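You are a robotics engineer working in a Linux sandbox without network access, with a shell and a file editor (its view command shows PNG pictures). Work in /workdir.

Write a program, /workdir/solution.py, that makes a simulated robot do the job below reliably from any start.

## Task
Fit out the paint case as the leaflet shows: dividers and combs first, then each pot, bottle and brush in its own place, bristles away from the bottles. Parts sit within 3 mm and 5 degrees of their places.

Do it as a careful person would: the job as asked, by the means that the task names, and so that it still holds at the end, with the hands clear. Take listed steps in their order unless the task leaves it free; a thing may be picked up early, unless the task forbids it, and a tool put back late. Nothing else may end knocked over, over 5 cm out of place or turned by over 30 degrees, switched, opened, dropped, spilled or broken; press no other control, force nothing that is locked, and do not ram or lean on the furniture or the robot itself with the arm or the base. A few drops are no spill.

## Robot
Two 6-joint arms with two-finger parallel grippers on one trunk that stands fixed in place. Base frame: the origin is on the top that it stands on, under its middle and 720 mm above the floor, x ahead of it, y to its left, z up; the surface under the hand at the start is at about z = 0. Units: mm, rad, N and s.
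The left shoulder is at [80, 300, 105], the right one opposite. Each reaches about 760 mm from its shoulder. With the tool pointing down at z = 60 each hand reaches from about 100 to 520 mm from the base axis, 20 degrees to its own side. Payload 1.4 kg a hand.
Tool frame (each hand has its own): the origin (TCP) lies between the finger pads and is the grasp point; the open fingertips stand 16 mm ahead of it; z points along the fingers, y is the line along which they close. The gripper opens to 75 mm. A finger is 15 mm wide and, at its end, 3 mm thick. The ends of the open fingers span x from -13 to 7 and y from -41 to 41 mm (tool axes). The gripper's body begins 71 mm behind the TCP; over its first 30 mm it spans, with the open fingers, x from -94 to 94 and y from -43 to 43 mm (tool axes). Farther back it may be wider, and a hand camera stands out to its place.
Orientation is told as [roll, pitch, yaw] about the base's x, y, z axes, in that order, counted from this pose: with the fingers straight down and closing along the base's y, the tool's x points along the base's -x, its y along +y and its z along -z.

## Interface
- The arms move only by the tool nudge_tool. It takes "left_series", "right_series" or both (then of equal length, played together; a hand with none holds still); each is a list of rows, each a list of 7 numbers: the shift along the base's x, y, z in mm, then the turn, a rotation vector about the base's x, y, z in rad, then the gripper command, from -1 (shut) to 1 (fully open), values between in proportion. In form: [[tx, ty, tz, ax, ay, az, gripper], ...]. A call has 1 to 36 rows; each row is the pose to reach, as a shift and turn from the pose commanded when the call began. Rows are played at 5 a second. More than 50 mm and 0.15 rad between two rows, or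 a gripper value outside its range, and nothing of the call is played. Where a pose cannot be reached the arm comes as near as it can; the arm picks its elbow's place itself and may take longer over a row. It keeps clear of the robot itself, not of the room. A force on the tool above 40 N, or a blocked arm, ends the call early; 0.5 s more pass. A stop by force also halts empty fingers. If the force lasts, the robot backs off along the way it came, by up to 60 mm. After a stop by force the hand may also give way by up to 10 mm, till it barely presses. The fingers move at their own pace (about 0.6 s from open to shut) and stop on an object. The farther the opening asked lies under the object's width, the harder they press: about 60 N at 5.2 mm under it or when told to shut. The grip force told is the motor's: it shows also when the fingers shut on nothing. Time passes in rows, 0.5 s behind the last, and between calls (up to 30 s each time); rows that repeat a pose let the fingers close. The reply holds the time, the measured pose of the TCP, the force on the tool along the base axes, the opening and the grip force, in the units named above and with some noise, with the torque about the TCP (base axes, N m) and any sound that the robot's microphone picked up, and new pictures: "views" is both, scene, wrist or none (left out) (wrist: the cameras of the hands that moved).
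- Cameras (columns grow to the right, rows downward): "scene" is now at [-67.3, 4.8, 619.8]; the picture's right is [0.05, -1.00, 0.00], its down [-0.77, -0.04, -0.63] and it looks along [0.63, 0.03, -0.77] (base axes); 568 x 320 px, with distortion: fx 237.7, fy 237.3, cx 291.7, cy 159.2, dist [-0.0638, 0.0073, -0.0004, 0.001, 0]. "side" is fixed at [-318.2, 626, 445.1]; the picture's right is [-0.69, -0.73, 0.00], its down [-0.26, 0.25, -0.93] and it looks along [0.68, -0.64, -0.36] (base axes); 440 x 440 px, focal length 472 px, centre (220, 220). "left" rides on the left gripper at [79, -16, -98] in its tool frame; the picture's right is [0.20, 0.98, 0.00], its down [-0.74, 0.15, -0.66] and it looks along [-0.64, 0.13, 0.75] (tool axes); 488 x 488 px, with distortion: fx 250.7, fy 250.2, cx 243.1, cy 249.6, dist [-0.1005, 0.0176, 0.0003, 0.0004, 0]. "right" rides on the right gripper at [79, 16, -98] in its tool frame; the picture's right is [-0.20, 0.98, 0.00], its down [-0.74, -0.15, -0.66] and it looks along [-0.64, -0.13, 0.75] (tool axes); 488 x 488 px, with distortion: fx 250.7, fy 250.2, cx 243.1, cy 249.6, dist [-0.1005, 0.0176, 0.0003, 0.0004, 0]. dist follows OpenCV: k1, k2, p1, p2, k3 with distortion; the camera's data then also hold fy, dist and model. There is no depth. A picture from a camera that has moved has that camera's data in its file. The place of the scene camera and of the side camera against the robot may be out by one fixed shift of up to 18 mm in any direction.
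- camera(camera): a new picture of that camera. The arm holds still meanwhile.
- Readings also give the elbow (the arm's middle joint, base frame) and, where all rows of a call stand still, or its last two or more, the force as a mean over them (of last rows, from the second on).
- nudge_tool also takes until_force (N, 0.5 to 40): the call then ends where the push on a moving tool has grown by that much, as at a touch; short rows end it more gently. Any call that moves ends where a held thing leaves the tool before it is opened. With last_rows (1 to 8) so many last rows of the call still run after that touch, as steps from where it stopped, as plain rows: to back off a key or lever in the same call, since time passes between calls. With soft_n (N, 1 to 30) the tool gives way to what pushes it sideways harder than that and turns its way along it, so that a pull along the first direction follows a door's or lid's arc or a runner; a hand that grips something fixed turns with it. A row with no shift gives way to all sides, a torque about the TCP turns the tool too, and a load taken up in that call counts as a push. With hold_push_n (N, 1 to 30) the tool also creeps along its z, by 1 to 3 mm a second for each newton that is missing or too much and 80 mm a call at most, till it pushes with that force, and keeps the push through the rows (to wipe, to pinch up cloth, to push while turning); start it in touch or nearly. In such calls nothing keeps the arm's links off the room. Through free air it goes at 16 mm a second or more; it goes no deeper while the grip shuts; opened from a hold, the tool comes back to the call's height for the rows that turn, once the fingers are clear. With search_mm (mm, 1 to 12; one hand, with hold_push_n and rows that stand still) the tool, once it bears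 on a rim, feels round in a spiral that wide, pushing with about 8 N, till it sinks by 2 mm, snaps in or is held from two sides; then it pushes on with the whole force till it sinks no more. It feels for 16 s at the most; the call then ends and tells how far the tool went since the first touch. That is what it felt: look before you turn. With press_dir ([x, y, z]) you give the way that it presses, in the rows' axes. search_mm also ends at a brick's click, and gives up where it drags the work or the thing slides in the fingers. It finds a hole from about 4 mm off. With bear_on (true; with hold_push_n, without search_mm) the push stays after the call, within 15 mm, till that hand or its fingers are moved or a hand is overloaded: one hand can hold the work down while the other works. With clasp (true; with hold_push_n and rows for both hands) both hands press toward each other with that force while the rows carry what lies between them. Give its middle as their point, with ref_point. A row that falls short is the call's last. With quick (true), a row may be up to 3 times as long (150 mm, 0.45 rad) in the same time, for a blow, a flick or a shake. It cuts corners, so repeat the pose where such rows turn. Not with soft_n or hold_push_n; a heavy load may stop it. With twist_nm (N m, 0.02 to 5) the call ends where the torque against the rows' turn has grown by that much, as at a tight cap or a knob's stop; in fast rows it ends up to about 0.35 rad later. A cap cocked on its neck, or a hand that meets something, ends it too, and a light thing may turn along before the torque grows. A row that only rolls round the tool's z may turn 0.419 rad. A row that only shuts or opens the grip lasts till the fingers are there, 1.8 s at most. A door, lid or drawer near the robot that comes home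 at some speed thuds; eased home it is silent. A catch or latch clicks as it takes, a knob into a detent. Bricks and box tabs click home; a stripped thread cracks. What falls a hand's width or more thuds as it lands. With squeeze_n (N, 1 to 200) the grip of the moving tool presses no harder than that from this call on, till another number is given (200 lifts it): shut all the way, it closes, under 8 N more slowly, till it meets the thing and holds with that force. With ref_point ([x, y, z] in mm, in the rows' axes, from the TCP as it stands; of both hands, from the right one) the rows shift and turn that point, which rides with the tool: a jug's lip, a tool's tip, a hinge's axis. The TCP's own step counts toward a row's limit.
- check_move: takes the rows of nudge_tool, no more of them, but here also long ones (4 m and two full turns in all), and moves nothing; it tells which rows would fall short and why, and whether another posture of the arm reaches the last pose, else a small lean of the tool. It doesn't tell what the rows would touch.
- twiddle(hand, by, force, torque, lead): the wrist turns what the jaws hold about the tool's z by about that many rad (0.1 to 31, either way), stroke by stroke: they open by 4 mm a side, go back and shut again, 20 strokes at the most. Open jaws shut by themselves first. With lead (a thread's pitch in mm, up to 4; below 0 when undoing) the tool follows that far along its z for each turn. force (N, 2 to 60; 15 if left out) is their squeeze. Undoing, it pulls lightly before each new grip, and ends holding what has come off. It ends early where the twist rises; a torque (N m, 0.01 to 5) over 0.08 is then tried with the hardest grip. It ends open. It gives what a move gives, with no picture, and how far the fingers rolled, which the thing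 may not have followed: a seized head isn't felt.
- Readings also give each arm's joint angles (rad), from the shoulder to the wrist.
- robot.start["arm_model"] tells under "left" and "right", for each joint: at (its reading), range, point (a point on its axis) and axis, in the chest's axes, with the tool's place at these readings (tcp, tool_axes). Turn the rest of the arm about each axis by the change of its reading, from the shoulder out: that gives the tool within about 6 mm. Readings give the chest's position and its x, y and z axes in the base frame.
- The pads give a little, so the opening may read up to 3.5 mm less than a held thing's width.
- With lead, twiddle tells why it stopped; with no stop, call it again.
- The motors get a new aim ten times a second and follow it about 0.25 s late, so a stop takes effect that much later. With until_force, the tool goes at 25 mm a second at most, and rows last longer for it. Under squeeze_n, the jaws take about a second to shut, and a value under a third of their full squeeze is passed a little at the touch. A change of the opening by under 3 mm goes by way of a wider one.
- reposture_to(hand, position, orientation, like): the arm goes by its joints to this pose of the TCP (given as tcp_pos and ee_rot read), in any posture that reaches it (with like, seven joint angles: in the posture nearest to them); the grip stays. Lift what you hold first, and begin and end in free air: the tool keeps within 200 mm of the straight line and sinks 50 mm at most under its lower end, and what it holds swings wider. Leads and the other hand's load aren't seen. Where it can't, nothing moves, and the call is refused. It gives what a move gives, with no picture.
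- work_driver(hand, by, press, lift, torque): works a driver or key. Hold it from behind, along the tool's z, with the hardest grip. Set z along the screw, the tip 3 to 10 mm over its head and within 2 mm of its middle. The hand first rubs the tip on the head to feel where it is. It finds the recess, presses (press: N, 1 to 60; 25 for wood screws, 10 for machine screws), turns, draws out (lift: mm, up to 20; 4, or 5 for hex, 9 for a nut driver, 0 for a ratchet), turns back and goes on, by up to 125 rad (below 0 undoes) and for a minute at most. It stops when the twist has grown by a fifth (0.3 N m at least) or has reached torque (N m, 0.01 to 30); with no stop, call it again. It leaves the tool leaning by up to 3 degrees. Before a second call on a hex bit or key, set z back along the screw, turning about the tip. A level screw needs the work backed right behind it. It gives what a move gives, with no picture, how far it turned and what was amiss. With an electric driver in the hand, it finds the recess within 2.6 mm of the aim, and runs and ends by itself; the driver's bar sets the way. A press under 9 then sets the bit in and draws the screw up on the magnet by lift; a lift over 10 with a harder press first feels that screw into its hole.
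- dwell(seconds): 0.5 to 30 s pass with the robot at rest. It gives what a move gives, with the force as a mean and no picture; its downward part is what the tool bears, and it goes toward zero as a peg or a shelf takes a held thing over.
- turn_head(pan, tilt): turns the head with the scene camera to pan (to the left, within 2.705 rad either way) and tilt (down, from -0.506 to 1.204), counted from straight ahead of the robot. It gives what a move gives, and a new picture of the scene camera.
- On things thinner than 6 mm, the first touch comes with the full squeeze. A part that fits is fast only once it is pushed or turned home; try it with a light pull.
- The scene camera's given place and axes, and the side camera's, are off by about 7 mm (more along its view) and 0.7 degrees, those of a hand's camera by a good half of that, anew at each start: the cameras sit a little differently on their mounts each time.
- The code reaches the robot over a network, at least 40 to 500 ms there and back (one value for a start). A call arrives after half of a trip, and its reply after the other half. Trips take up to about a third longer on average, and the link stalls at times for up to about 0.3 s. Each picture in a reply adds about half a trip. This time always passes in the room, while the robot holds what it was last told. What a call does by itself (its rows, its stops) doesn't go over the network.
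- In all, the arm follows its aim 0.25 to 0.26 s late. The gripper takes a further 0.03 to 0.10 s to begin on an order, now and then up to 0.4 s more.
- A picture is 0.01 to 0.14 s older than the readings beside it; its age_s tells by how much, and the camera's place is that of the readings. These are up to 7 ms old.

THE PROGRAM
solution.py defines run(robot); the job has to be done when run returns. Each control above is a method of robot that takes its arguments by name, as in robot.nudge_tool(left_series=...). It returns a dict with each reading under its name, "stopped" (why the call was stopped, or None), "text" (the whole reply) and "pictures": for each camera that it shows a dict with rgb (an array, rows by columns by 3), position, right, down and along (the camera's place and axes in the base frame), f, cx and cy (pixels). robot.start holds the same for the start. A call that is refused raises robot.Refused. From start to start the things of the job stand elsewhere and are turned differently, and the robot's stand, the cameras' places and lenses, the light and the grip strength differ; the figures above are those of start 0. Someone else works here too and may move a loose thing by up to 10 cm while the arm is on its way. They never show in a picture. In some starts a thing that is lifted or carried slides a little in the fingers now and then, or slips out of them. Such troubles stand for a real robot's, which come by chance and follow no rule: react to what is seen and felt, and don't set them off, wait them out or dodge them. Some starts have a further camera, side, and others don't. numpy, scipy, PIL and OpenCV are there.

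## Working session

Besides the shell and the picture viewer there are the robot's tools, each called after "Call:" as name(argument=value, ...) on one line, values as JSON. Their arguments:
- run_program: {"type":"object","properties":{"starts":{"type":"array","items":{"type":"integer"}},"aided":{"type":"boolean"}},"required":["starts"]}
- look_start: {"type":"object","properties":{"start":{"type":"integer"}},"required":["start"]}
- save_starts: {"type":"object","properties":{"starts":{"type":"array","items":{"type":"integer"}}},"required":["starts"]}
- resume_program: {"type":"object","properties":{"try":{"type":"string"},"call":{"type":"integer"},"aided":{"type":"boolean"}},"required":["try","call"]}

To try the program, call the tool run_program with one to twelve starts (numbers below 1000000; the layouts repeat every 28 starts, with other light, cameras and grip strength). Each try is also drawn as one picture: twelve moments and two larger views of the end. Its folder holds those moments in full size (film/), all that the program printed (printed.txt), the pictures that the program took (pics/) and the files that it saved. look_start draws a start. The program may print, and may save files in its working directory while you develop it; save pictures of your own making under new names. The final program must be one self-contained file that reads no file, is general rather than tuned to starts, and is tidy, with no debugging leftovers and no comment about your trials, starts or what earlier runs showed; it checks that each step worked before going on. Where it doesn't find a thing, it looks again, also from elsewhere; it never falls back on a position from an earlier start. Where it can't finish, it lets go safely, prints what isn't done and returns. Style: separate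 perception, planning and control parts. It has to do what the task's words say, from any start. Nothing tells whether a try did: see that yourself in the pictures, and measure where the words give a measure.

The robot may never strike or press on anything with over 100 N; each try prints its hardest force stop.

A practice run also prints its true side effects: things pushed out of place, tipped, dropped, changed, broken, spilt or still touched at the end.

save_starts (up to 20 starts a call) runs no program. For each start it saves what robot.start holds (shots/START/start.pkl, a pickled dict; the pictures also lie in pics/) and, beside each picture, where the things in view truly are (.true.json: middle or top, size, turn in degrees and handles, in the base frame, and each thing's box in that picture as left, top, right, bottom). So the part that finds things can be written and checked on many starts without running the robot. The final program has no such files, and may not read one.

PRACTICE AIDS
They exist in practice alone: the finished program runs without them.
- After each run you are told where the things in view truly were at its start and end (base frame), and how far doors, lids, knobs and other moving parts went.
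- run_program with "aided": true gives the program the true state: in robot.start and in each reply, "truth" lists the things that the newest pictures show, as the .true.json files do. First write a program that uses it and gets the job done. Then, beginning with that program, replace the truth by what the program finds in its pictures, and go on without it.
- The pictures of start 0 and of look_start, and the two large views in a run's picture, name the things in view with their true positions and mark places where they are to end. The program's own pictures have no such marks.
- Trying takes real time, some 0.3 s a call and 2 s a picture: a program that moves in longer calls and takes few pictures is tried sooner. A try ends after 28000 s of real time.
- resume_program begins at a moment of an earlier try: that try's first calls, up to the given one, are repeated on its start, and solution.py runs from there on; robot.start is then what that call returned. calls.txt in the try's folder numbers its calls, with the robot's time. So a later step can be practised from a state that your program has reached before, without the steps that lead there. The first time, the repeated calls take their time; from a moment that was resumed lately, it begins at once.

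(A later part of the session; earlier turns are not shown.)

```bash
cd /workdir && cat src/45* src/50* src/55*
```

```text
# =============================================================================
# Perception: fitting shapes to pictures
# =============================================================================

Sighting = collections.namedtuple("Sighting", "pose edges colour score shown")
NOTHING = Sighting(None, 0.0, 0.0, 0.0, 0.0)

# How well the poses of things are known: deviations along and about their own axes.
ROUGHLY = (10, 10, 3, 0.01, 0.01, 0.08)
ON_ITS_SIDE = (3, 10, 10, 0.12, 0.01, 0.001)
FALLEN = (7, 7, 7, 0.2, 0.2, 0.001)
IN_HAND = (6, 0.3, 7, 0.005, 0.12, 0.006)
AS_GRIPPED = (2.5, 0.3, 2.5, 0.005, 0.015, 0.006)
IN_SLOT = (3, 1, 1, 0.08, 0.01, 0.02)
IN_PLACE = (2, 2, 3, 0.03, 0.03, 0.02)
NEAR_PLACE = (6, 6, 10, 0.12, 0.08, 0.08)
SEATED = (2.5, 2.5, 0.25, 0.002, 0.002, 0.006)


def thinned(count, most):
    return RANDOM.permutation(count)[:most]


def visible_edges(view, shape, pose):
    """The shape's edge points and directions, in its own frame, that the view should show."""
    points, directions = shape.edges(apply(inverse(pose), view.eye))
    placed = apply(pose, points)
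    length = view.normals(placed, directions @ pose[:3, :3].T)[2]
    keep = view.sees(placed) & (length * norm(placed - view.eye) > 0.2 * view.focal[0])
    return points[keep], directions[keep]


class Pattern:
    """What a view should show of a shape near a pose: edges, coloured points, and points just outside."""

    def __init__(self, view, shape, pose, most=120):
        self.view, self.pose, self.pivot = view, pose, shape.middle
        eye = apply(inverse(pose), view.eye)
        points, directions = visible_edges(view, shape, pose)
        beside = unit(np.cross(directions, points - eye)) * max(4, 2.5 * norm(shape.middle - eye) / view.focal[0])
        outside = np.vstack([points + beside, points - beside])
        outside = outside[~shape.hides(eye, 3 * outside - 2 * eye, 1.5) & view.sees(apply(pose, outside))]
        self.outside = outside[thinned(len(outside), most // 2)]
        kept = thinned(len(points), most)
        self.points, self.directions = points[kept], directions[kept]
        facing = {name: own[~shape.hides(eye, own)] for name, own in shape.paint.items()}
        seen = {name: own[view.sees(apply(pose, own))] for name, own in facing.items()}
        total = sum(map(len, seen.values()))
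        self.shown = total / max(1, sum(map(len, facing.values())))
        self.paint = {name: (len(own) / total, own[thinned(len(own), most // 2)])
                      for name, own in seen.items() if len(own)}
        self.enough = len(points) >= 12 and len(outside) > 0

    def mistaken(self, twins):
        """Whether the colour of a twin shows more than the shape's own."""
        for name in set(self.paint) & set(twins):
            pixels = self.view.project(apply(self.pose, self.paint[name][1]))
            shares = {twin: look_up(self.view.colour(twin), pixels).mean() for twin in twins}
            return max(shares.values()) > shares[name] + 0.15
        return False

    def score(self, motions, level):
        """Agreement of edges, of colours, and of the table around, for each motion of the shape in its own frame."""
        view = self.view
        turns = (self.pose[:3, :3] @ Rotation.from_rotvec(motions[:, 3:]).as_matrix()).transpose(0, 2, 1)
        origins = apply(self.pose, motions[:, None, :3] + self.pivot)

        def pixels(points):
            return view.project((points - self.pivot) @ turns + origins)

        def share(maps, at, layers=0):
            return (look_up(maps, at, layers) * view.contains(at, 0)).mean(1)

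        at = pixels(self.points)
        along = pixels(self.points + 0.1 * self.directions) - at
        layers = np.rint(np.arctan2(-along[..., 0], along[..., 1]) / np.pi * DIRECTIONS).astype(int) % DIRECTIONS
        around, colour = pixels(self.outside), np.zeros(len(motions))
        for name, (weight, points) in self.paint.items():
            maps = view.colour(name, level)
            colour += weight * (share(maps, pixels(points)) - 0.5 * share(maps, around))
        return share(view.edges(level), at, layers), colour, 0.3 * share(view.colour("grey", level), around)


def search(view, shape, pose, doubt, tint, modes=6):
    """The likeliest few motions (own frame) of a shape whose pose is known to within doubt, best first."""
    pattern = Pattern(view, shape, pose)
    if not pattern.enough:
        return []
    pixels_per_mm = view.focal[0] / np.median(norm(apply(pose, pattern.points) - view.eye))
    lever = np.r_[np.ones(3), np.full(3, 0.6 * shape.radius)]
    blur = (doubt * lever).max() * pixels_per_mm

    def merit(steps, step):
        level = int(np.clip(np.log2(max(step * blur, 1) / 1.5), 0, LEVELS - 1))
        return (1, tint, tint) @ np.array(pattern.score(steps * doubt, level)) - 0.008 * (steps ** 2).sum(1)

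    steps = 1.2 * RANDOM.normal(size=(int(np.clip(blur * 80, 200, 1500)), 6))
    steps, best = steps[np.argsort(-merit(steps, 0.3))], []
    while len(steps) and len(best) < modes:
        best.append(steps[0])
        steps = steps[norm((steps - steps[0]) * doubt * lever) * pixels_per_mm > max(0.5 * blur, 3)]
    best, step = np.array(best), 0.45
    while True:
        stride = np.minimum(step * blur / pixels_per_mm / (doubt * lever), 0.6)
        tries = best[:, None] + stride * RANDOM.normal(size=(len(best), 90, 6)) * np.linspace(0, 1.2, 90)[:, None]
        merits = merit(tries.reshape(-1, 6), step).reshape(len(best), -1)
        order = np.argsort(-merits.max(1))[:max(2, len(best) - 1)]
        best, step = tries[np.arange(len(best)), merits.argmax(1)][order], step * 0.6
        if step * blur < 0.6:
            return best[:2] * doubt


def edge_step(view, placed, directions, reach, basis, rising=False):
    """How edge points move across the picture with a twist in the basis, how far they should, and their weights."""
    pixels, normals, _ = view.normals(placed, directions)
    offsets, strength = find_edges(view.tone, pixels, normals, reach, rising)
    slope = np.stack([((view.project(placed + 0.01 * axis) - pixels) * normals).sum(1) / 0.01
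                      for axis in basis[:3, :3].T], 1)
    rates = np.c_[slope, np.cross(apply(inverse(basis), placed), slope)]
    return rates, offsets, strength / (strength + 5) * view.contains(pixels)


def robust_step(rates, offsets, weights, motion, doubt, reach):
    """The change of a motion that fits the edges, with the motion's size held by its doubt."""
    step = np.zeros(len(motion))
    for scale in (0.7, 0.4, 0.3, 0.3):
        trust = weights / (1 + ((offsets - rates @ step) / max(0.6, reach * scale)) ** 2) ** 2
        step = np.linalg.solve((rates.T * trust) @ rates + np.diag(doubt ** -2.0),
                               (rates.T * trust) @ offsets - motion / doubt ** 2)
    return step


def fit(view, shape, pose, doubt, tint, motion):
    """Draws the shape's edges onto the picture's, beginning with a motion from the pose."""
    for reaches in ((4, 3, 3), (2.5, 2, 2, 1.5)):
        points, directions = visible_edges(view, shape, pose @ twist(motion, shape.middle))
        if len(points) < 12:
            return NOTHING
        for reach in reaches:
            now = pose @ twist(motion, shape.middle)
            basis = frame(apply(now, shape.middle), pose[:3, :3])
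            rates, offsets, weights = edge_step(view, apply(now, points), directions @ now[:3, :3].T, reach, basis)
            motion = motion + robust_step(rates, offsets, weights, motion, doubt, reach)
    now = pose @ twist(motion, shape.middle)
    pattern = Pattern(view, shape, now, 400)
    if not pattern.enough or tint and pattern.mistaken(shape.twins):
        return NOTHING
    clear, colour, alone = np.ravel(pattern.score(np.zeros((1, 6)), 0))
    edges = np.mean((weights > 0) & (np.abs(offsets) < 1))
    score = clear + 0.5 * edges + tint * (colour + alone - 0.7 * (1 - pattern.shown))
    return Sighting(now, edges, colour, score - 0.008 * ((motion / doubt) ** 2).sum(), pattern.shown)


def locate(view, shape, pose, doubt, tint=1.0):
    """The best sighting of a shape near a pose.

    doubt holds the six deviations in the shape's own frame; tint is how much colours count beside edges.
    """
    doubt = np.asarray(doubt, float)
    motions = [np.zeros(6), *search(view, shape, pose, doubt, tint)]
    return best_of([fit(view, shape, pose, doubt, tint, motion) for motion in motions])


def best_of(sightings):
    return max([NOTHING, *sightings], key=lambda sighting: sighting.score)


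def hunches(view, shape, height, turns, area, count=16):
    """Poses on the table, within an area ((x0, x1), (y0, y1)), where the shape's colour has its footprint."""
    cell = 4.0
    colour = max(shape.paint, key=lambda name: len(shape.paint[name]))
    painted = shape.paint[colour]
    middle, tall = (painted.min(0) + painted.max(0)) / 2, np.ptp(painted[:, 2])
    xs, ys = (np.arange(*span, cell) for span in area)
    points = grid(xs, ys, [height + middle[2]])
    pixels, seen = view.project(points).reshape(len(xs), len(ys), 2), view.sees(points).reshape(len(xs), len(ys))
    match = seen * sample(view.colour(colour)[0], pixels)
    grey = np.where(seen, sample(view.colour("grey")[0], pixels), np.float32(0.5))
    smear = 10 + 0.4 * tall
    reach = int((norm(np.ptp(painted[:, :2], axis=0)) / 2 + smear + 14) / cell)
    around = grid(*[np.arange(-reach, reach + 1) * cell] * 2)
    footprint = cKDTree((painted - middle)[:, :2])
    yaws = np.arange(0, np.pi, np.clip(12 / shape.radius, 0.08, 0.3)) if turns <= 2 else np.zeros(1)
    scores = []
    for yaw in yaws:
        beyond = footprint.query(around @ rot(yaw * Z)[:2, :2])[0].reshape(2 * reach + 1, -1)
        inner, outer = (mask / mask.sum() for mask in (beyond < 7, (beyond > smear) & (beyond < smear + 14)))
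        filled = cv2.filter2D(match, -1, inner - 0.5 * outer, borderType=cv2.BORDER_CONSTANT)
        scores.append(filled * np.maximum(0.1 + cv2.filter2D(grey, -1, outer - 0.4 * inner), 0.02))
    scores, found = np.array(scores), []
    least = max(0.02, 0.2 * scores.max())
    while len(found) < count and scores.max() > least:
        k, i, j = np.unravel_index(scores.argmax(), scores.shape)
        found.append((xs[i], ys[j], yaws[k]))
        near = np.hypot(xs[:, None] - xs[i], ys - ys[j]) < max(25, 0.4 * shape.radius)
        scores[np.abs(np.sin(yaws - yaws[k])) < 0.45] *= ~near
    return [planar(x, y, yaw + flip, height) @ planar(*-middle[:2])
            for x, y, yaw in found for flip in ((0, np.pi) if turns == 1 else (0,))]


def likeliest(view, shape, poses, doubt, count):
    """The best sighting from the few most promising of many rough poses."""
    def promise(pose):
        pattern = Pattern(view, shape, pose, 50)
        if not pattern.enough:
            return 0.0
        return sum(pattern.score(RANDOM.normal(size=(300, 6)) * doubt, 1)).max() + 0.7 * pattern.shown

    return best_of([locate(view, shape, pose, doubt) for pose in sorted(poses, key=promise, reverse=True)[:count]])


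def hunt(view, shape, height, turns, area):
    """The best sighting of a shape that stands anywhere in an area of the table."""
    doubt = np.array([7, 7, 3, 0.008, 0.008, 0.1 if turns <= 2 else 0.001])
    return likeliest(view, shape, hunches(view, shape, height, turns, area), doubt, 4)


def hunt_fallen(view, shape, area):
    """The best sighting of a round shape that lies any way up in an area, on the table or on something."""
    spots = [apply(pose, shape.middle) for height in (-6, 16, 36) for pose in hunches(view, shape, height, 24, area, 2)]
    tilts = [tilt * axis for tilt, count in ((0, 1), (0.8, 6), (np.pi / 2, 10), (2.35, 5), (np.pi, 1)) for axis in circle(count)]
    poses = [frame(spot, rot(tilt)) @ frame(-shape.middle) for spot in spots for tilt in tilts]
    first = likeliest(view, shape, poses, np.array(FALLEN), 5)
    return first if first.pose is None else best_of([first, locate(view, shape, first.pose, FALLEN)])

# =============================================================================
# Perception: where a hand and its camera truly are
# =============================================================================

# The outline of a finger as the hand's camera sees it: (x, y outward from the pad, z).
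FINGER_OUTLINE = np.array([[(6.4, 2.4, 15.3), (6.1, 3.65, 10), (6.2, 7.4, -11.6), (6.3, 20.2, -42)],
                           [(-3.9, 0, 15.3), (-10.8, 0, 10), (-25.2, 0, -11.6), (-42.6, 0, -42)]])


def finger_edges(opening):
    """Points and directions of both fingers' outlines, running so that the dark finger is on one side."""
    points, directions = [], []
    for side in (-1, 1):
        outer, inner = (FINGER_OUTLINE + opening / 2 * Y) * (1, side, 1)
        line = np.vstack([outer[::-1], inner])[::-side]
        for a, b in zip(line, line[1:]):
            points.append(spread(a, b, 2.0))
            directions.append(np.tile(unit(b - a), (len(points[-1]), 1)))
    return np.vstack(points), np.vstack(directions)


def fit_mount(pictures, opening, hand):
    """The camera's pose in the tool frame, from the fingers in pictures taken at one opening."""
    nominal = CAMERA_MOUNT[hand]
    view = View(dict(pictures[0], rgb=np.mean([picture["rgb"] for picture in pictures], 0)), nominal)
    points, directions = finger_edges(opening)
    doubt, basis = np.array([4, 4, 5, 0.004, 0.004, 0.004]), frame(nominal[:3, 3])
    results = []
    for shift in grid((-4, 0, 4), (-4, 0, 4), (-6, 0, 6)):
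        motion = np.r_[nominal[:3, :3] @ shift, 0, 0, 0]
        for reach in (9, 6, 4, 3, 2, 2):
            moved = twist(motion, basis[:3, 3])
            rates, offsets, weights = edge_step(view, apply(moved, points), directions @ moved[:3, :3].T,
                                                reach, basis, rising=True)
            motion = motion + robust_step(rates, offsets, 3 * weights, motion, doubt, reach)
        results.append((np.mean(weights * np.exp(-(offsets / 0.7) ** 2)), motion))
    return inverse(twist(max(results, key=lambda result: result[0])[1], basis[:3, 3])) @ nominal


class Calibration:
    """Turns an arm's joint readings into true poses. It is learnt from views of the case."""

    def __init__(self, hand):
        self.hand, self.mount = hand, CAMERA_MOUNT[hand]
        self.base, self.offsets, self.flange = np.eye(4), np.zeros(6), np.eye(4)

    def tool(self, q):
        return self.base @ forward(q + self.offsets, self.hand) @ self.flange

    def joints(self, tool):
        """The readings at which the tool truly has this pose, or None."""
        q = joint_angles(inverse(self.base) @ tool @ inverse(self.flange), self.hand)
        return None if q is None else q - self.offsets

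    def learn(self, sightings, case, doubt):
        """Fits sightings (joints, the case in the camera's frame). Gives the case's pose and the misfits."""
        def misfits(values):
            self.offsets, self.flange = values[:6], twist(values[6:12])
            zeroing = difference(forward(HOME + self.offsets, self.hand), forward(HOME, self.hand))[:3]
            self.base = frame(zeroing + values[12:15])
            moved = case @ planar(*values[15:])
            return np.array([difference(self.tool(q), moved @ inverse(self.mount @ seen)) * (1, 1, 1, 200, 200, 200)
                             for q, seen in sightings])

        doubts = np.r_[[0.01] * 3, [0.04] * 3, [1.0] * 3, [0.007] * 3, [3.0] * 3, doubt]
        fitted = least_squares(lambda values: np.r_[misfits(values * doubts).ravel(), values], np.zeros(18),
                               loss="soft_l1", f_scale=2.0, diff_step=1e-3, max_nfev=25).x * doubts
        return case @ planar(*fitted[15:]), np.abs(misfits(fitted)).max(1)


# =============================================================================
# Perception: what stands where
# =============================================================================

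AREA = ((-20, 620), (-650, 900))
WORKPLACE = 490  # how far it reaches to either side of the case
SAME = np.eye(4)
LYING = frame(rotation=rot(np.pi / 2 * Y))
ANY_BRUSH = brush_shape()


def convincing(sighting):
    """Whether a sighting from a hand's camera can be acted on."""
    return sighting.edges > 0.55 and sighting.score > 1.1 or sighting.edges > 0.67 and sighting.score > 0.8


def striking(sighting):
    """Whether it is good enough for a thing that might be anywhere."""
    return sighting.edges > 0.7 and sighting.score > 1.45


def at_rest(thing, pose):
    """How a thing would rest near a pose, and the doubt about that. A round thing may lie, or be lodged any way up."""
    if not thing.fallen(pose):
        return levelled(pose, thing.rest), ROUGHLY
    axis, middle, radius = pose[:3, 2], apply(pose, thing.shape.middle), thing.shape.size[0] / 2
    if abs(axis[2]) < 0.35 and middle[2] < radius + 7:
        return planar(*middle[:2], np.arctan2(axis[1], axis[0]), radius) @ LYING @ frame(-thing.shape.middle), ON_ITS_SIDE
    return pose, FALLEN


class World:
    """All that is known of the things."""

    def __init__(self):
        self.case, self.leaflet = Thing("case", CASE), Thing("leaflet", LEAFLET_ROOM)
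        self.stand, self.rack = Thing("stand", STAND, 2), Thing("divider rack", RACK, 2)
        self.brush_rack = Thing("brush rack", BRUSH_RACK)
        self.parts, self.decoys = leaflet_parts(), []
        self.area, self.bounds = AREA, [(TRUNK, SAME), (WALL, SAME)]
        self.things = [self.case, self.leaflet, self.rack, self.stand, self.brush_rack, *self.parts]
        for kind, holder, seats in (("long", self.stand, [planar(0, 0, 0, 5)]), ("brush", self.brush_rack, BRUSH_SEATS),
                                    ("short", self.rack, [planar(0, y, 0, 5) for y in RACK_SLOTS])):
            for part, seat in zip(self.of_kind(kind), seats):
                part.holder, part.seat, part.sure = holder, seat, True

    def of_kind(self, kind):
        return [part for part in self.parts if part.kind == kind]

    def contents(self, holder):
        return [part for part in self.parts if part.holder is holder]

    def assembly(self, thing, without=None):
        """The shape of a thing with all that it holds. The order of the brushes on their rack is left open."""
        members = [(ANY_BRUSH if thing is self.brush_rack else part.shape, part.seat)
                   for part in self.contents(thing) if part is not without]
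        return Group([(thing.shape, SAME), *members]) if members else thing.shape

    def solids(self, without=()):
        without = list(without)
        return [(thing.shape, thing.pose) for thing in self.things if thing.known and thing not in without]

    def standing(self):
        return [thing for thing in self.things if thing.holder is None]

    def clashes(self, thing, pose):
        """Whether a thing in this pose would stick well into another that is sure."""
        others = self.solids(other for other in self.things if thing in (other, other.holder) or not other.sure)
        inside = [shape.distance(apply(inverse(own) @ pose, thing.bulk)) < -2.5 for shape, own in others]
        return np.any(inside, 0).mean() > 0.08

    def seek(self, view, thing, area):
        """The best sighting of a thing anywhere in an area, in a view from a hand."""
        sightings = [hunt(view, self.assembly(thing), thing.rest, thing.turns, area)]
        if thing.round and not striking(sightings[0]):
            sightings += [seen for seen in [hunt_fallen(view, thing.shape, area)] if striking(seen) and seen.edges > 0.8]
        return best_of([seen for seen in sightings if seen.pose is not None and not self.clashes(thing, seen.pose)])

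    def survey(self, view, close=False):
        """Looks for the things that aren't known, in a picture from the head or a close one from a hand."""
        for shape, pose in () if close else self.decoys:
            view.cover(shape, pose)
        for thing in self.things:
            if thing.known:
                view.cover(LEAFLET if thing is self.leaflet else thing.shape, thing.pose)
        later = {"bottle": 1, "comb": 2}
        for thing in sorted(self.missing(), key=lambda thing: later.get(thing.kind, 0)):
            if thing is self.leaflet and not self.case.known:
                continue
            if thing is self.leaflet:
                shape = LEAFLET
                sighting = best_of([locate(view, shape, self.case.pose @ planar(135, y), (20, 30, 3, 0.003, 0.02, 0.06))
                                    for y in (0, -60)])
            else:
                shape = self.assembly(thing)
                sighting = self.seek(view, thing, self.area) if close else hunt(view, shape, thing.rest, thing.turns, self.area)
            if striking(sighting) if close else sighting.score > 1.15:
                note("found", thing.name, sighting.pose[:3, 3], sighting.edges, sighting.score)
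                self.stand_up(thing, sighting.pose)
                view.cover(shape, sighting.pose)

    def stand_up(self, thing, pose):
        """Notes a thing as resting on the table; of a rack's two turns, the one that faces away from the robot."""
        pose = at_rest(thing, pose)[0]
        thing.put(pose @ planar(0, 0, np.pi) if thing is self.rack and pose[0, 0] < 0 else pose)
        if thing is self.case:
            self.area = AREA[0], about(pose[1, 3], 2 * WORKPLACE)
            self.bounds = [(TRUNK, SAME), (WALL, SAME), (NEXT_DOOR, planar(*pose[:2, 3]))]

    def forget(self, thing):
        """Notes that a thing isn't where it was thought to be."""
        if thing.known and not thing.holder:
            self.decoys.append((self.assembly(thing), thing.pose))
        thing.holder = thing.seat = None

    def sort_brushes(self, view):
        """Tells by their colours where the brushes lie on their rack, and which way round."""
        rack, brushes = self.brush_rack, self.contents(self.brush_rack)
        flip = twist(np.array([0, 0, 0, 0, 0, np.pi]), BRUSH_RACK.middle)
        jitter = RANDOM.normal(size=(100, 6)) * (3, 1, 1, 0, 0, 0.01)

        def merit(brush, seat):
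            pattern = Pattern(view, brush.shape, rack.pose @ seat)
            return sum(pattern.score(jitter, 0)).max() if pattern.enough else 0.0

        options = {(brush, k): max(((merit(brush, way), way) for way in (seat, flip @ BRUSH_SEATS[-1 - k])),
                                   key=lambda option: option[0])
                   for brush in brushes for k, seat in enumerate(BRUSH_SEATS)}
        order = max(itertools.permutations(range(len(BRUSH_SEATS)), len(brushes)),
                    key=lambda slots: sum(options[pair][0] for pair in zip(brushes, slots)))
        for pair in zip(brushes, order):
            pair[0].seat = options[pair][1]
        note("brushes", order, np.array([[options[b, y][0] for y in range(4)] for b in brushes]).ravel(), [b.seat[0, 0] for b in brushes])

    def free_places(self, part):
        taken = [other.place for other in self.contents(self.case) if other is not part]
        return [place for place in part.places if all(norm((place - other)[:3, 3]) > 1 for other in taken)]

    def missing(self):
        return [thing for thing in self.standing() if not thing.known]

    def correct(self, case):
        """Moves all that stands on the table along with a better pose of the case."""
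        change = case @ inverse(self.case.pose)
        change = frame(apply(change, self.case.pose[:3, 3]) - self.case.pose[:3, 3])
        for thing in self.standing():
            if thing.known:
                thing.put(change @ thing.pose)
        self.case.put(case)
```

```bash
cd /workdir && cat src/60*
```

```text
# =============================================================================
# Planning: room to move
# =============================================================================

AMPLE = 40.0
LINK_RADIUS, UPPER_ARM_RADIUS = 42.0, 35.0
FINGER_BULK = {side: shape.cloud(6) for side, shape in FINGERS.items()}
PALM_BULK = PALM.cloud(18)
TUCKED = np.array([0, 0.05, 1.55, 1.4, np.pi / 2, 0])
PARKED = np.array([-2.2, 0.5, 1.15, 1.4, np.pi / 2, 0])


class Room:
    """Tells how far an arm, with its load, keeps from everything else while the other arm is parked."""

    def __init__(self, world, arm, opening, load=None, seat=None, without=()):
        self.arm = arm
        other = arm.other
        solids = [*world.solids([load, *without]), *world.bounds, (SHOULDER[arm.hand], SAME),
                  (SHOULDER_ROOM[other.hand], SAME), (arm_shape(PARKED, other.hand), SAME)]
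        self.solids = [(shape, inverse(pose)) for shape, pose in solids]
        self.balls = np.array([(*apply(pose, shape.middle), shape.radius) for shape, pose in solids])
        camera = CAMERA_MOUNT[arm.hand][:3, 3]
        bracket = np.linspace(camera + (3, 0, -3), (0, 0, -110), 4)
        plain = [points + side * opening / 2 * Y for side, points in FINGER_BULK.items()] + [PALM_BULK]
        if load:
            plain.append(apply(seat, load.bulk))
        self.points = np.vstack([bracket, *plain])
        self.radii = np.r_[[20.0] * len(bracket), np.zeros(len(self.points) - len(bracket))]
        # A few hubs stand for the points around them, to rule most of them out quickly.
        self.hubs = np.unique(np.floor(self.points / 45), axis=0, return_index=True)[1]
        spans, self.hub_of = cKDTree(self.points[self.hubs]).query(self.points)
        self.spans = spans + self.radii

    def at(self, q):
        joints = chain(q, self.arm.hand)[1]
        links = np.vstack([np.linspace(joints[2], joints[3], 5), joints[4]])
        points = apply(self.arm.calibration.tool(q), self.points)
        hubs = np.vstack([points[self.hubs], links])
        above = np.minimum(points[:, 2], from_line(points, *joints[1:3]) - UPPER_ARM_RADIUS)
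        least = min(AMPLE, (above - self.radii).min(), links[:, 2].min() - LINK_RADIUS)
        gaps = norm(self.balls[:, None, :3] - hubs).min(1) - self.balls[:, 3] - self.spans.max()
        for shape, back in itertools.compress(self.solids, gaps < least):
            distances = shape.distance(apply(back, hubs))
            if shape is not SHOULDER[self.arm.hand]:
                least = min(least, distances[-len(links):].min() - LINK_RADIUS)
            near = distances[self.hub_of] - self.spans < least
            if near.any():
                least = min(least, (shape.distance(apply(back, points[near])) - self.radii[near]).min())
        return least

    def along(self, postures):
        """The least room along postures, as far as the first that has none."""
        least = AMPLE
        for q in postures:
            least = min(least, self.at(q)) if least > 0 else least
        return least

    def from_body(self, q):
        """How far the hand keeps from the trunk, the shoulders and its own upper arm."""
        tool, joints = chain(q, self.arm.hand)
        points = apply(tool, self.points)
        gaps = [shape.distance(points) for shape in (TRUNK, *SHOULDER.values())]
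        gaps.append(from_line(points, *joints[1:3]) - UPPER_ARM_RADIUS)
        return (np.min(gaps, 0) - self.radii).min()


def steps_between(a, b, hand, shift, turn):
    """Postures from a (left out) to b, no farther apart at the tool than shift and turn."""
    poses = [forward(q, hand) for q in np.linspace(a, b, 7)]
    motions = np.array([difference(*pair) for pair in zip(poses, poses[1:])])
    turning = max(6 * norm(motions[:, 3:]).max(), np.abs(b - a).max())
    count = int(max(6 * norm(motions[:, :3]).max() / shift, turning / turn)) + 1
    return list(np.linspace(a, b, count + 1)[1:])


def stopovers(arm, start, goal):
    """Growing sets of postures by way of which an arm may get from one posture to another."""
    shoulder, ends = np.eye(6)[1], (start, goal)
    tucks = [np.r_[q[0], TUCKED[1:]] for q in ends]
    postures = [q - lift * shoulder for q in (*ends, *tucks) for lift in (0.12, 0.25, 0.4)]
    yield postures
    postures += [arm.calibration.joints(raised(arm.calibration.tool(q), up)) for q in ends for up in (40, 90, 150)]
    for _ in range(3):
        for share in RANDOM.uniform(-0.3, 1.3, 25).clip(0, 1):
            near = start + share * (goal - start) + RANDOM.normal(size=6) * (0.25, 0.2, 0.3, 0.25, 0.15, 0.5)
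            postures.append(near - 0.2 * shoulder)
        yield [q for q in postures if joint_margin(q) > 0.1]


def shortest_way(postures, clear):
    """The shortest chain of postures from the first to the second whose legs are all clear, or None."""
    lengths = norm((postures[:, None] - postures) * (2, 2, 2, 1, 1, 0.7)) + 0.05
    while True:
        way, onward = [0], dijkstra(lengths, indices=1, return_predecessors=True)[1]
        while way[-1] > 1 or way == [0]:
            way.append(onward[way[-1]])
        if way[-1] < 0:
            return None
        blocked = next(((a, b) for a, b in zip(way, way[1:]) if not clear(*map(tuple, postures[sorted((a, b))]))), None)
        if blocked is None:
            return postures[way]
        lengths[blocked] = lengths[blocked[::-1]] = np.inf


def plan_route(room, goal):
    """Postures that lead from where the arm is to the goal by a clear way, or else None.

    Near its ends the way may be as narrow as they are. Where there is no other, a narrower way will do.
    """
    arm, ends = room.arm, (room.arm.q, goal)
    at_ends = np.array([room.at(q) for q in ends])
    end_points = np.array([forward(q, arm.hand)[:3, 3] for q in ends])

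    @functools.cache
    def shortfall(q):
        near_ends = at_ends + 0.15 * norm(end_points - forward(np.array(q), arm.hand)[:3, 3])
        return min(25, near_ends.min() - 2) - room.at(np.array(q))

    @functools.cache
    def leg(a, b):
        steps = steps_between(np.array(a), np.array(b), arm.hand, 20, 0.08)
        return [tuple(q) for q in (*steps[::-4], *steps)]

    sets = [np.array([*ends, *others]) for others in stopovers(arm, *ends)]
    for postures, slack in ((sets[0], 0), (sets[1], 0), (sets[2], 0), (sets[2], 6), (sets[3], 12)):
        postures = postures[[shortfall(tuple(q)) <= slack for q in postures]]
        way = shortest_way(postures, lambda a, b: all(shortfall(q) <= slack for q in leg(a, b)))
        if way is not None:
            return list(way[1:])
    return None


# =============================================================================
# Planning: viewpoints, grips and stances
# =============================================================================

LEANS = (0.15, 0.0, 0.3, 0.45, 0.6, 0.75, 0.9, -0.2, -0.4)
LOOK_BACK = 60.0
HOVER = 30.0
LIFT = 25.0
RELAY_COST = 3.0
Transfer = collections.namedtuple("Transfer", "cost arm grip source target relay")
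NO_TRANSFER = Transfer(np.inf, None, None, None, None, False)


def strain(q):
    """How awkward a posture is; infinite where it is out of reach."""
    margin = joint_margin(q)
    if margin < 0.06:
        return np.inf
    spare = (UPPER_ARM + FOREARM) * (1 - np.cos((q[2] - ELBOW_BEND) / 2))  # how much farther the arm could stretch
    if spare < 6:
        return np.inf
    return (10 * max(0.0, 0.3 - margin) ** 2 + (max(0.0, 40 - spare) / 25) ** 2
            + 0.1 * abs(q[5]) + 0.2 * abs(q[4] - np.pi / 2) + 2 * max(0.0, q[0] - 1.2))


def backed_off(tool, distance):
    return tool @ frame(-distance * Z)


def in_field(camera, points):
    local = apply(inverse(camera), points)
    return (np.abs(local[:, :2]) < 0.9 * local[:, 2:]).all(1)


def viewpoints(world, arm, points, count, distance):
    """Differing postures, well clear of everything, in which the hand's camera sees the points from about so far."""
    room, mount = Room(world, arm, FULL_OPENING), arm.calibration.mount
    base, middle = arm.base * (1, 1, 0), points.mean(0)
    azimuth, span = np.arctan2(*(middle - base)[1::-1]), norm(middle - base)
    gripper, found = gripper_shape(FULL_OPENING), []
    for _ in range(900):
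        radius = np.clip(span + RANDOM.uniform(-170, 30), 230, 520)
        position = base + radius * circle(1, azimuth + RANDOM.normal() * 0.2)[0] + RANDOM.uniform(125, 230) * Z
        tool = hand_pose(position, np.arctan2(*(middle - position)[1::-1]) + RANDOM.normal() * 0.5,
                         RANDOM.uniform(-0.1, 0.7), RANDOM.normal() * 0.2)
        q = arm.calibration.joints(tool)
        if joint_margin(q) > 0.12:
            seen = in_field(tool @ mount, points) & ~gripper.hides(mount[:3, 3], apply(inverse(tool), points), 3.0)
            found.append((seen.mean() * min(1.0, distance / norm(points - (tool @ mount)[:3, 3]).mean()), q))
    chosen = []
    while found and len(chosen) < count:
        merits = [merit * min([0.7] + [norm(q - other) for other in chosen]) for merit, q in found]
        q = found.pop(int(np.argmax(merits)))[1]
        if room.at(q) > 30:
            chosen.append(q)
    return chosen


def grips_of(part):
    """The ways to grip a part: their costs, and the tool's pose in the part's frame."""
    return [(cost + 2 * (lean - LEANS[0]) ** 2, hand_pose(point, yaw, lean))
            for point, cost in part.grips.items() for yaw in (0, np.pi)[:2 - part.round] for lean in LEANS]


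def righting_grips():
    """Ways to grip a fallen pot or bottle, from any side."""
    return [(0.02 * abs(z - 36), backed_off(hand_pose((0, 0, z), 0, lean), 7))
            for z in (16, 26, 36, 44) for lean in np.linspace(-2.4, 2.4, 33)]


def narrowness(clear):
    return 0.04 * max(0.0, 8 - clear) ** 2 if clear >= 0.2 else np.inf


def best_stance(room, courses, grip, wanted=None):
    """The cost and the first pose of the best of a part's courses. It is gripped or let go at that pose.

    At the course's last pose, the hand's camera should see the points that are wanted.
    """
    arm, rated = room.arm, []
    for course in courses:
        tools = [pose @ grip for pose in course]
        if tools[0][2, 2] < -0.3 and strain(arm.calibration.joints(tools[0])) < np.inf:
            postures = [arm.calibration.joints(tool) for tool in (backed_off(tools[0], LOOK_BACK), *tools)]
            cost = max(map(strain, postures))
            if cost < np.inf:
                for snag in arm.snags:
                    cost += max(0.0, 1.5 - 3 * norm(postures[:2] - snag).min())
                    cost += 0.7 * (norm(difference(arm.calibration.tool(snag), tools[0])[:3]) < 90)
                if wanted is not None:
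                    cost += 4 * max(0.0, 0.5 - in_field(tools[-1] @ arm.calibration.mount, wanted).mean())
                rated.append((cost, course[0], postures))
    best = (np.inf, None)
    for cost, pose, postures in sorted(rated, key=lambda row: row[0]):
        if cost >= best[0]:
            break
        cost += narrowness(room.along([postures[1], postures[0], *postures[2:], *np.linspace(*postures[:2], 5)[2:4]]))
        if cost < best[0]:
            cost += 0.03 * max(0.0, 54 - min(map(room.from_body, postures[:2])))
            best = min(best, (cost, pose), key=lambda row: row[0])
    return best


def fittest(ways, stance):
    """The few best of the ways (cost, arm, grip) to take a stance, each with the stance's cost and pose."""
    rated = [(cost + own, arm, grip, pose) for cost, arm, grip in ways for own, pose in [stance(arm, grip)]]
    return sorted((way for way in rated if way[0] < np.inf), key=lambda way: way[0])[:6]


class MovePlanner:
    """Chooses the arm, the grip and the stances that bring a part to its place, or to a spot on the way."""

    def __init__(self, world, arms, part):
        self.world, self.arms, self.part, case = world, arms, part, world.case.pose
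        self.rooms = {arm: Room(world, arm, part.opening, without=[part]) for arm in arms}
        self.ways = sorted(((cost, arm, grip) for arm in arms for cost, grip in grips_of(part)), key=lambda way: way[0])
        self.entries = {arm: [case @ [place, way_in(part, place, side_of(arm, case @ place))[0].poses[0], over(part, place)]
                              for place in turned(part, [part.place])] for arm in arms}
        self.landmarks = apply(case, CASE.edge_points[::20])

    def standing(self, arm, grip, pose=None):
        """The best stance at the part, where it is or in another pose."""
        poses = turned(self.part, [self.part.pose if pose is None else pose])
        return best_stance(self.rooms[arm], [(own, raised(own, LIFT)) for own in poses], grip)

    def fitting(self, arm, grip):
        return best_stance(self.rooms[arm], self.entries[arm], grip, self.landmarks)

    def direct(self):
        best = NO_TRANSFER
        for cost, arm, grip in self.ways:
            taking, source = self.standing(arm, grip) if cost < best.cost else (np.inf, None)
            if cost + taking < best.cost:
                leaving, target = self.fitting(arm, grip)
                if cost + taking + leaving < best.cost:
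                    best = Transfer(cost + taking + leaving, arm, grip, source, target, False)
        return best

    def above_table(self, ways):
        """Those of the ways that suit the part as it stands on the table."""
        def clear(room, grip):
            return (apply(grip, room.points)[:, 2] - room.radii).min() + self.part.rest

        return [(cost, arm, grip) for cost, arm, grip in ways if clear(self.rooms[arm], grip) > 0.3 + 5 * self.part.round]

    def relay(self, ways, takers, attitude=SAME):
        """A transfer in one of the ways to a free spot, where the part rests in an attitude and the takers can grip it."""
        part, givers = self.part, fittest(ways, self.standing)
        if not givers or not takers:
            return NO_TRANSFER

        def rough(spot, cost, arm, grip, _):
            tools = [raised(spot @ turn @ grip, 50) for turn in part.symmetries[::1 + part.turns // 8]]
            return cost + min([np.inf] + [strain(arm.calibration.joints(tool)) for tool in tools if tool[2, 2] < -0.55])

        spots = sorted(free_spots(self.world, part, 150, attitude),
                       key=lambda spot: sum(min(rough(spot, *way) for way in group) for group in (givers, takers)))
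        best = NO_TRANSFER
        for count, spot in enumerate(spots[:30]):
            if count >= 6 and best.arm:
                break
            onward = min(cost + self.standing(arm, grip, spot)[0] for cost, arm, grip, _ in takers)
            for cost, arm, grip, source in givers:
                leaving, target = self.standing(arm, grip, spot) if cost + onward < best.cost else (np.inf, None)
                if cost + leaving + onward < best.cost:
                    best = Transfer(cost + leaving + onward, arm, grip, source, target, True)
        return best

    def righting(self, takers):
        """A transfer that stands a fallen part up, or else lays it where that can be done."""
        ways = [(cost, arm, grip) for arm in self.arms for cost, grip in righting_grips()]
        upright = self.above_table(ways)
        standing_up = self.relay(upright, takers)
        slanted = [(*way, None) for way in upright if way[0] < 0.01 and way[2][2, 2] > -0.75]
        laying = NO_TRANSFER if standing_up.cost < RELAY_COST + 2 else self.relay(ways, slanted, LYING)
        return laying if laying.cost + 2 * RELAY_COST < standing_up.cost else standing_up

    def best(self):
        direct = self.direct()
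        if direct.cost < RELAY_COST + 1:
            return direct
        ways = self.above_table(self.ways)
        takers = fittest(ways, self.fitting)
        relay = self.righting(takers) if self.part.fallen(self.part.pose) else self.relay(ways, takers)
        return relay if relay.cost + RELAY_COST < direct.cost else direct


def plan_setting_down(world, part):
    """A free spot on the table, near the hand, where the held part can be stood or else laid; or None."""
    planner, stances = MovePlanner(world, [part.holder], part), []
    for attitude in (SAME, LYING)[:1 + part.round]:
        for spot in sorted(free_spots(world, part, 150, attitude), key=lambda spot: norm(difference(part.pose, spot)[:2])):
            stances.append(planner.standing(part.holder, part.grip, spot))
            if sum(cost < np.inf for cost, _ in stances) == 15:
                break
        if any(cost < np.inf for cost, _ in stances):
            return min(stances, key=lambda stance: stance[0])[1]
    return None


def free_spots(world, part, count, attitude):
    """Poses on the table in which the part would rest well clear of all else."""
    solids = [(shape, inverse(pose)) for shape, pose in [*world.solids([part]), *world.bounds]]
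    right, left = np.clip((-330, 480), *about(world.case.pose[1, 3], 2 * (WORKPLACE - 130 - part.shape.radius)))
    height, spots = -apply(attitude, part.shape.corners)[:, 2].min(), []
    for x, y, yaw in RANDOM.uniform((120, right, -np.pi), (500, left, np.pi), (8 * count, 3)):
        pose = planar(x, y, yaw, height) @ attitude
        bulk = apply(pose, part.bulk[::max(1, len(part.bulk) // 30)])
        if len(spots) < count and all(shape.distance(apply(back, bulk)).min() > 35 for shape, back in solids):
            spots.append(pose)
    return spots


def turned(thing, poses):
    return [pose @ symmetry for pose in poses for symmetry in thing.symmetries]


# =============================================================================
# Planning: the way into a place
# =============================================================================

# A step leads a part through poses in the case. It has worked once the part's point at mark is no more than
# slack too high. Until then it is begun anew, moved aside by each of the shifts.
Step = collections.namedtuple("Step", "poses mark slack shifts")


def side_of(arm, pose):
    return 1 if arm.base[1] > pose[1, 3] else -1


def over(part, place):
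    return raised(place, part.mouth - place[2, 3] + HOVER)


def way_in(part, place, side):
    """The steps that lead a part well into its place; the first is in free air.

    A tight part goes in tipped, so that one edge finds the slot and the slope draws the rest after it.
    It is tipped towards the arm, whose side of the place is given. A soft arm that bears on something
    drifts outward, so the outer corner leads.
    """
    axes = levelled(place, 0) if part.kind == "bottle" else planar(*place[:2, 3])
    corner = {"long": (-2.5, 139 * side, 0), "short": (33.5, 2.5 * side, 0), "comb": (48, 6 * side, 0),
              "bottle": (16, 0, 0)}.get(part.kind, (0, 0, 0))
    foot = raised(axes, place[2, 3])

    def about_corner(motion):
        return foot @ twist(np.array(motion, float), corner) @ inverse(foot)

    def at(height, x=0.0, y=0.0, tip_x=0.0, tip_y=0.0, yaw=0.0):
        """The corner so high above the mouth and so far aside; tips lower the +x end and the arm's side."""
        return about_corner((x, side * y, part.mouth + height - place[2, 3], -side * tip_y, tip_x, side * yaw)) @ place

    def step(*poses, mark=corner, slack=3.0, shifts=()):
        return Step(poses, apply(inverse(place) @ foot, mark), slack, shifts)

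    def either_way(*motions):
        return [about_corner(size * sign * np.array(motion)) for size in (2, 4) for motion in motions for sign in (1, -1)]

    along_x, along_y = (1, 0, 0, 0, 0, 0), (0, 1, 0, 0, 0, 0)
    if part.kind == "long":
        far = (-2.5, -139 * side, 0)
        inward = [about_corner((x, -side * y, 0, 0, 0, 0)) for x, y in ((0, 2), (2, 1), (-2, 1), (4, 3), (-4, 3))]
        return [step(at(3, 1.2, -2.2, -0.2, 0.045)),
                step(at(-6, 1.2, -2.2, -0.2, 0.045), slack=3.5, shifts=inward),
                step(at(-5, 0, 1.5, -0.16, 0.025), at(-5, 0, 1.5, -0.16, -0.01, 0.005), at(-8, 0, 1, -0.06, -0.01),
                     mark=far, slack=6, shifts=[about_corner((0, 2 * side, 0, 0, 0, 0)), *either_way((0, 0, 0, 0, 0, 0.004))]),
                step(at(-16), mark=far, slack=6)]
    if part.kind == "short":
        return [step(at(3, -2.2, -1.2, 0, 0.18)),
                step(at(-7.5, -2.2, -1.2, 0, 0.14), slack=4.2, shifts=either_way(along_y, along_x)),
                step(at(-10, -1), at(-14, 1.5), at(-24, 1), slack=4, shifts=either_way(along_x))]
    if part.kind == "comb":
        return [step(at(3, -2.5, -1.2, 0.045, 0.12)),
                step(at(-6.5, -2.5, -1.2, 0.045, 0.12), slack=4, shifts=either_way(along_y, along_x)),
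                step(at(-6.5, 2, 0, 0.045, 0.06), at(-8.5, 1.5), mark=(-48, 0, 0), slack=5,
                     shifts=either_way(along_x, (0, 0, 0, 0, 0, 0.01)))]
    if part.kind == "bottle":
        return [step(at(3, -1.5, 0, 0.1)),
                step(at(-3, -1.5, 0, 0.1), at(-11, 0.5, 0, 0.06), slack=5, shifts=either_way(along_x, along_y))]
    if part.kind == "pot":
        return [step(at(4)), step(at(-11), slack=5, shifts=either_way(along_y, along_x))]
    return [step(at(4)), step(at(-6), slack=5.5, shifts=either_way(along_x))]
```

```bash
cd /workdir && cat src/70*
```

```text
# =============================================================================
# Control: one arm
# =============================================================================

class Trouble(Exception):
    """A step didn't work out."""


class Impasse(Trouble):
    """A step didn't work out, and is unlikely to as things stand."""


def camera_pose(picture):
    u, _, v = np.linalg.svd(np.array([picture["right"], picture["down"], picture["along"]]).T)
    return frame(picture["position"], u @ v)


SHAKE = np.array([12, 28, 24, 20, 20, 16]) / 1000
FADING = (1, -0.85, 0.7, -0.55, 0.4, -0.2, 0)


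class Arm:
    """Moves by joint angles. Its joints are soft springs with friction.

    A fading shake frees them from the friction, and an aim beyond a contact gives a known force.
    """

    known = sure = True  # as the holder of a part

    def __init__(self, robot, hand):
        self.robot, self.hand, self.other = robot, hand, None
        self.calibration, self.base = Calibration(hand), apply(MIRROR[hand], ARM_BASE)
        self.read(robot.start)
        self.aim, self.opening = self.q, FULL_OPENING
        self.sag = np.zeros(6)  # aim less reading, in free air and without friction
        self.snags = []  # postures in which something went wrong

    def read(self, reply):
        turn = Rotation.from_euler("xyz", reply[f"{self.hand}_ee_rot"]).as_matrix() @ POINTING_DOWN
        self.q = joint_angles(frame(reply[f"{self.hand}_tcp_pos"], turn), self.hand)
        if self.q is None:
            self.q = np.delete(reply[f"{self.hand}_joint angles"], 2)
        self.width = reply[f"{self.hand}_width"]

    @property
    def pose(self):
        return self.calibration.tool(self.q)

    def joints(self, tool):
        q = self.calibration.joints(tool)
        if joint_margin(q) < 0.01:
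            raise Trouble(f"the {self.hand} arm can't reach")
        return q

    def series(self, aims):
        """The rows that lead through aims, as an argument of the robot's calls."""
        here, grip = forward(self.aim, self.hand), 2 * self.opening / FULL_OPENING - 1
        return {f"{self.hand}_series": [[*difference(here, forward(q, self.hand)).tolist(), grip] for q in aims]}

    def play(self, aims):
        while len(aims):
            here = forward(self.aim, self.hand)
            turns = [norm(difference(here, forward(q, self.hand))[3:]) for q in aims[:36]]
            count = min(len(turns), 1 + np.argmax(np.r_[turns, np.inf] > 1.2))
            try:
                reply = self.robot.nudge_tool(**self.series(aims[:count]))
            except self.robot.Refused as refusal:
                raise Trouble(f"a move of the {self.hand} arm was refused: {refusal}") from refusal
            self.read(reply)
            self.aim, aims = aims[count - 1], aims[count:]
            if reply["stopped"] or "out of reach" in reply["text"]:
                self.aim = self.q + self.sag
                raise Trouble(f"the {self.hand} arm was stopped: {reply['stopped'] or 'out of reach'}")

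    def admits(self, tool):
        """Asks the robot whether the tool can go straight to a pose and shake there, clear of the body."""
        aims = self.line([tool], 12)
        aims = np.vstack([aims, aims[-1] + np.outer((1.5, -1.5), self.swing(aims[-1]))])
        return "fall short" not in self.robot.check_move(**self.series(aims))["text"]

    def swing(self, aim):
        """A shake of all the joints that moves the fingertips as little as can be."""
        swings = grid(*[(-1, 1)] * 6) * SHAKE
        return swings[np.argmin(norm(swings @ jacobian(aim, self.hand, 25 * Z)[:3].T))]

    def travel(self, route):
        """Goes through postures in free air."""
        corners = [self.aim, *(q + self.sag for q in route)]
        aims = [q for a, b in zip(corners, corners[1:]) for q in steps_between(a, b, self.hand, 44, 0.135)]
        aims = np.array([self.aim, *aims, aims[-1], aims[-1]])
        self.play([*(aims[:-2] + 2 * aims[1:-1] + aims[2:]) / 4])
        for _ in range(3):
            if np.abs(route[-1] - self.q).max() < 0.06:
                return
            self.play([self.aim] * 2)
        self.aim = self.q + self.sag
        raise Trouble(f"the {self.hand} arm fell short")

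    def line(self, tools, pace):
        """Aims that lead straight through poses, by pace mm a row."""
        corners = [forward(q, self.hand) for q in (self.aim, *(self.joints(tool) + self.sag for tool in tools))]
        aims = []
        for start, end in zip(corners, corners[1:]):
            motion = difference(start, end)
            count = int(max(norm(motion[:3]), 80 * norm(motion[3:])) / pace) + 1
            aims += [joint_angles(between(start, end, (k + 1) / count), self.hand) for k in range(count)]
        if any(q is None for q in aims):
            raise Trouble(f"the {self.hand} arm can't reach")
        return np.array(aims)

    def glide(self, *tools, pace=10.0, shake=False):
        """Goes straight through poses, with each aim ahead of its joint by the friction."""
        aims = self.line(tools, pace)
        leads = JOINT_PLAY * np.clip(np.diff(aims, axis=0, prepend=[self.aim]) / 0.003, -1, 1)
        ending = aims[-1] + np.outer(FADING, self.swing(aims[-1])) if shake else aims[-1:] + leads[-1]
        self.play([*(aims + leads), *ending])

    def settle(self, *tools, within=(2, 2, 4), tries=3):
        """Brings the tool to a pose in free air, by way of others, and shakes it till it is within (x, y, z) of it."""
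        for count in range(tries):
            self.glide(*tools, shake=True)
            tools, miss = tools[-1:], difference(tools[-1], self.pose)
            if norm(miss * (1, 1, 0.5, 50, 50, 50)) > 10:
                raise Trouble(f"something is in the {self.hand} hand's way")
            self.sag = self.sag + (self.aim - self.q - self.sag) / (count + 1.5)
            if norm(miss[:3] / within) < 1:
                break

    def work(self, *tools, pace=4.0, strength=0.7):
        """Goes straight through poses while shaking gently, so that a part in touch slides and doesn't jam."""
        aims = self.line(tools, pace)
        aims = np.vstack([aims, np.tile(aims[-1], (len(FADING) - 1, 1))])
        shares = np.r_[(-1.0) ** np.arange(len(aims) - len(FADING), 0, -1), FADING]
        self.play(aims + strength * np.outer(shares, self.swing(aims[-1])))

    def lower(self, tool, most=8):
        """Goes down to a pose, and beyond it till something bears the load."""
        for depth in range(2, most + 1, 3):
            self.work(raised(tool, -depth))
            if self.pose[2, 3] - tool[2, 3] > 1.3 - depth:
                break

    def back_off(self, distance):
        """Draws the hand back along its fingers, or else up, as far as the arm can."""
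        for goal in (backed_off(self.pose, distance), raised(self.pose, distance), raised(self.pose, distance / 2)):
            if joint_margin(self.calibration.joints(goal)) > 0.02:
                self.glide(goal, pace=12)
                return

    def open_to(self, opening):
        self.opening = opening
        self.play([self.aim] * 2)

    def picture(self):
        """A picture from the hand, once the links have stopped swaying."""
        self.read(self.robot.dwell(seconds=0.5))
        return self.robot.camera(camera=self.hand)["pictures"][self.hand]

    def look(self):
        picture = self.picture()
        return View(picture, self.pose @ self.calibration.mount, [(gripper_shape(self.width), self.pose)])
```

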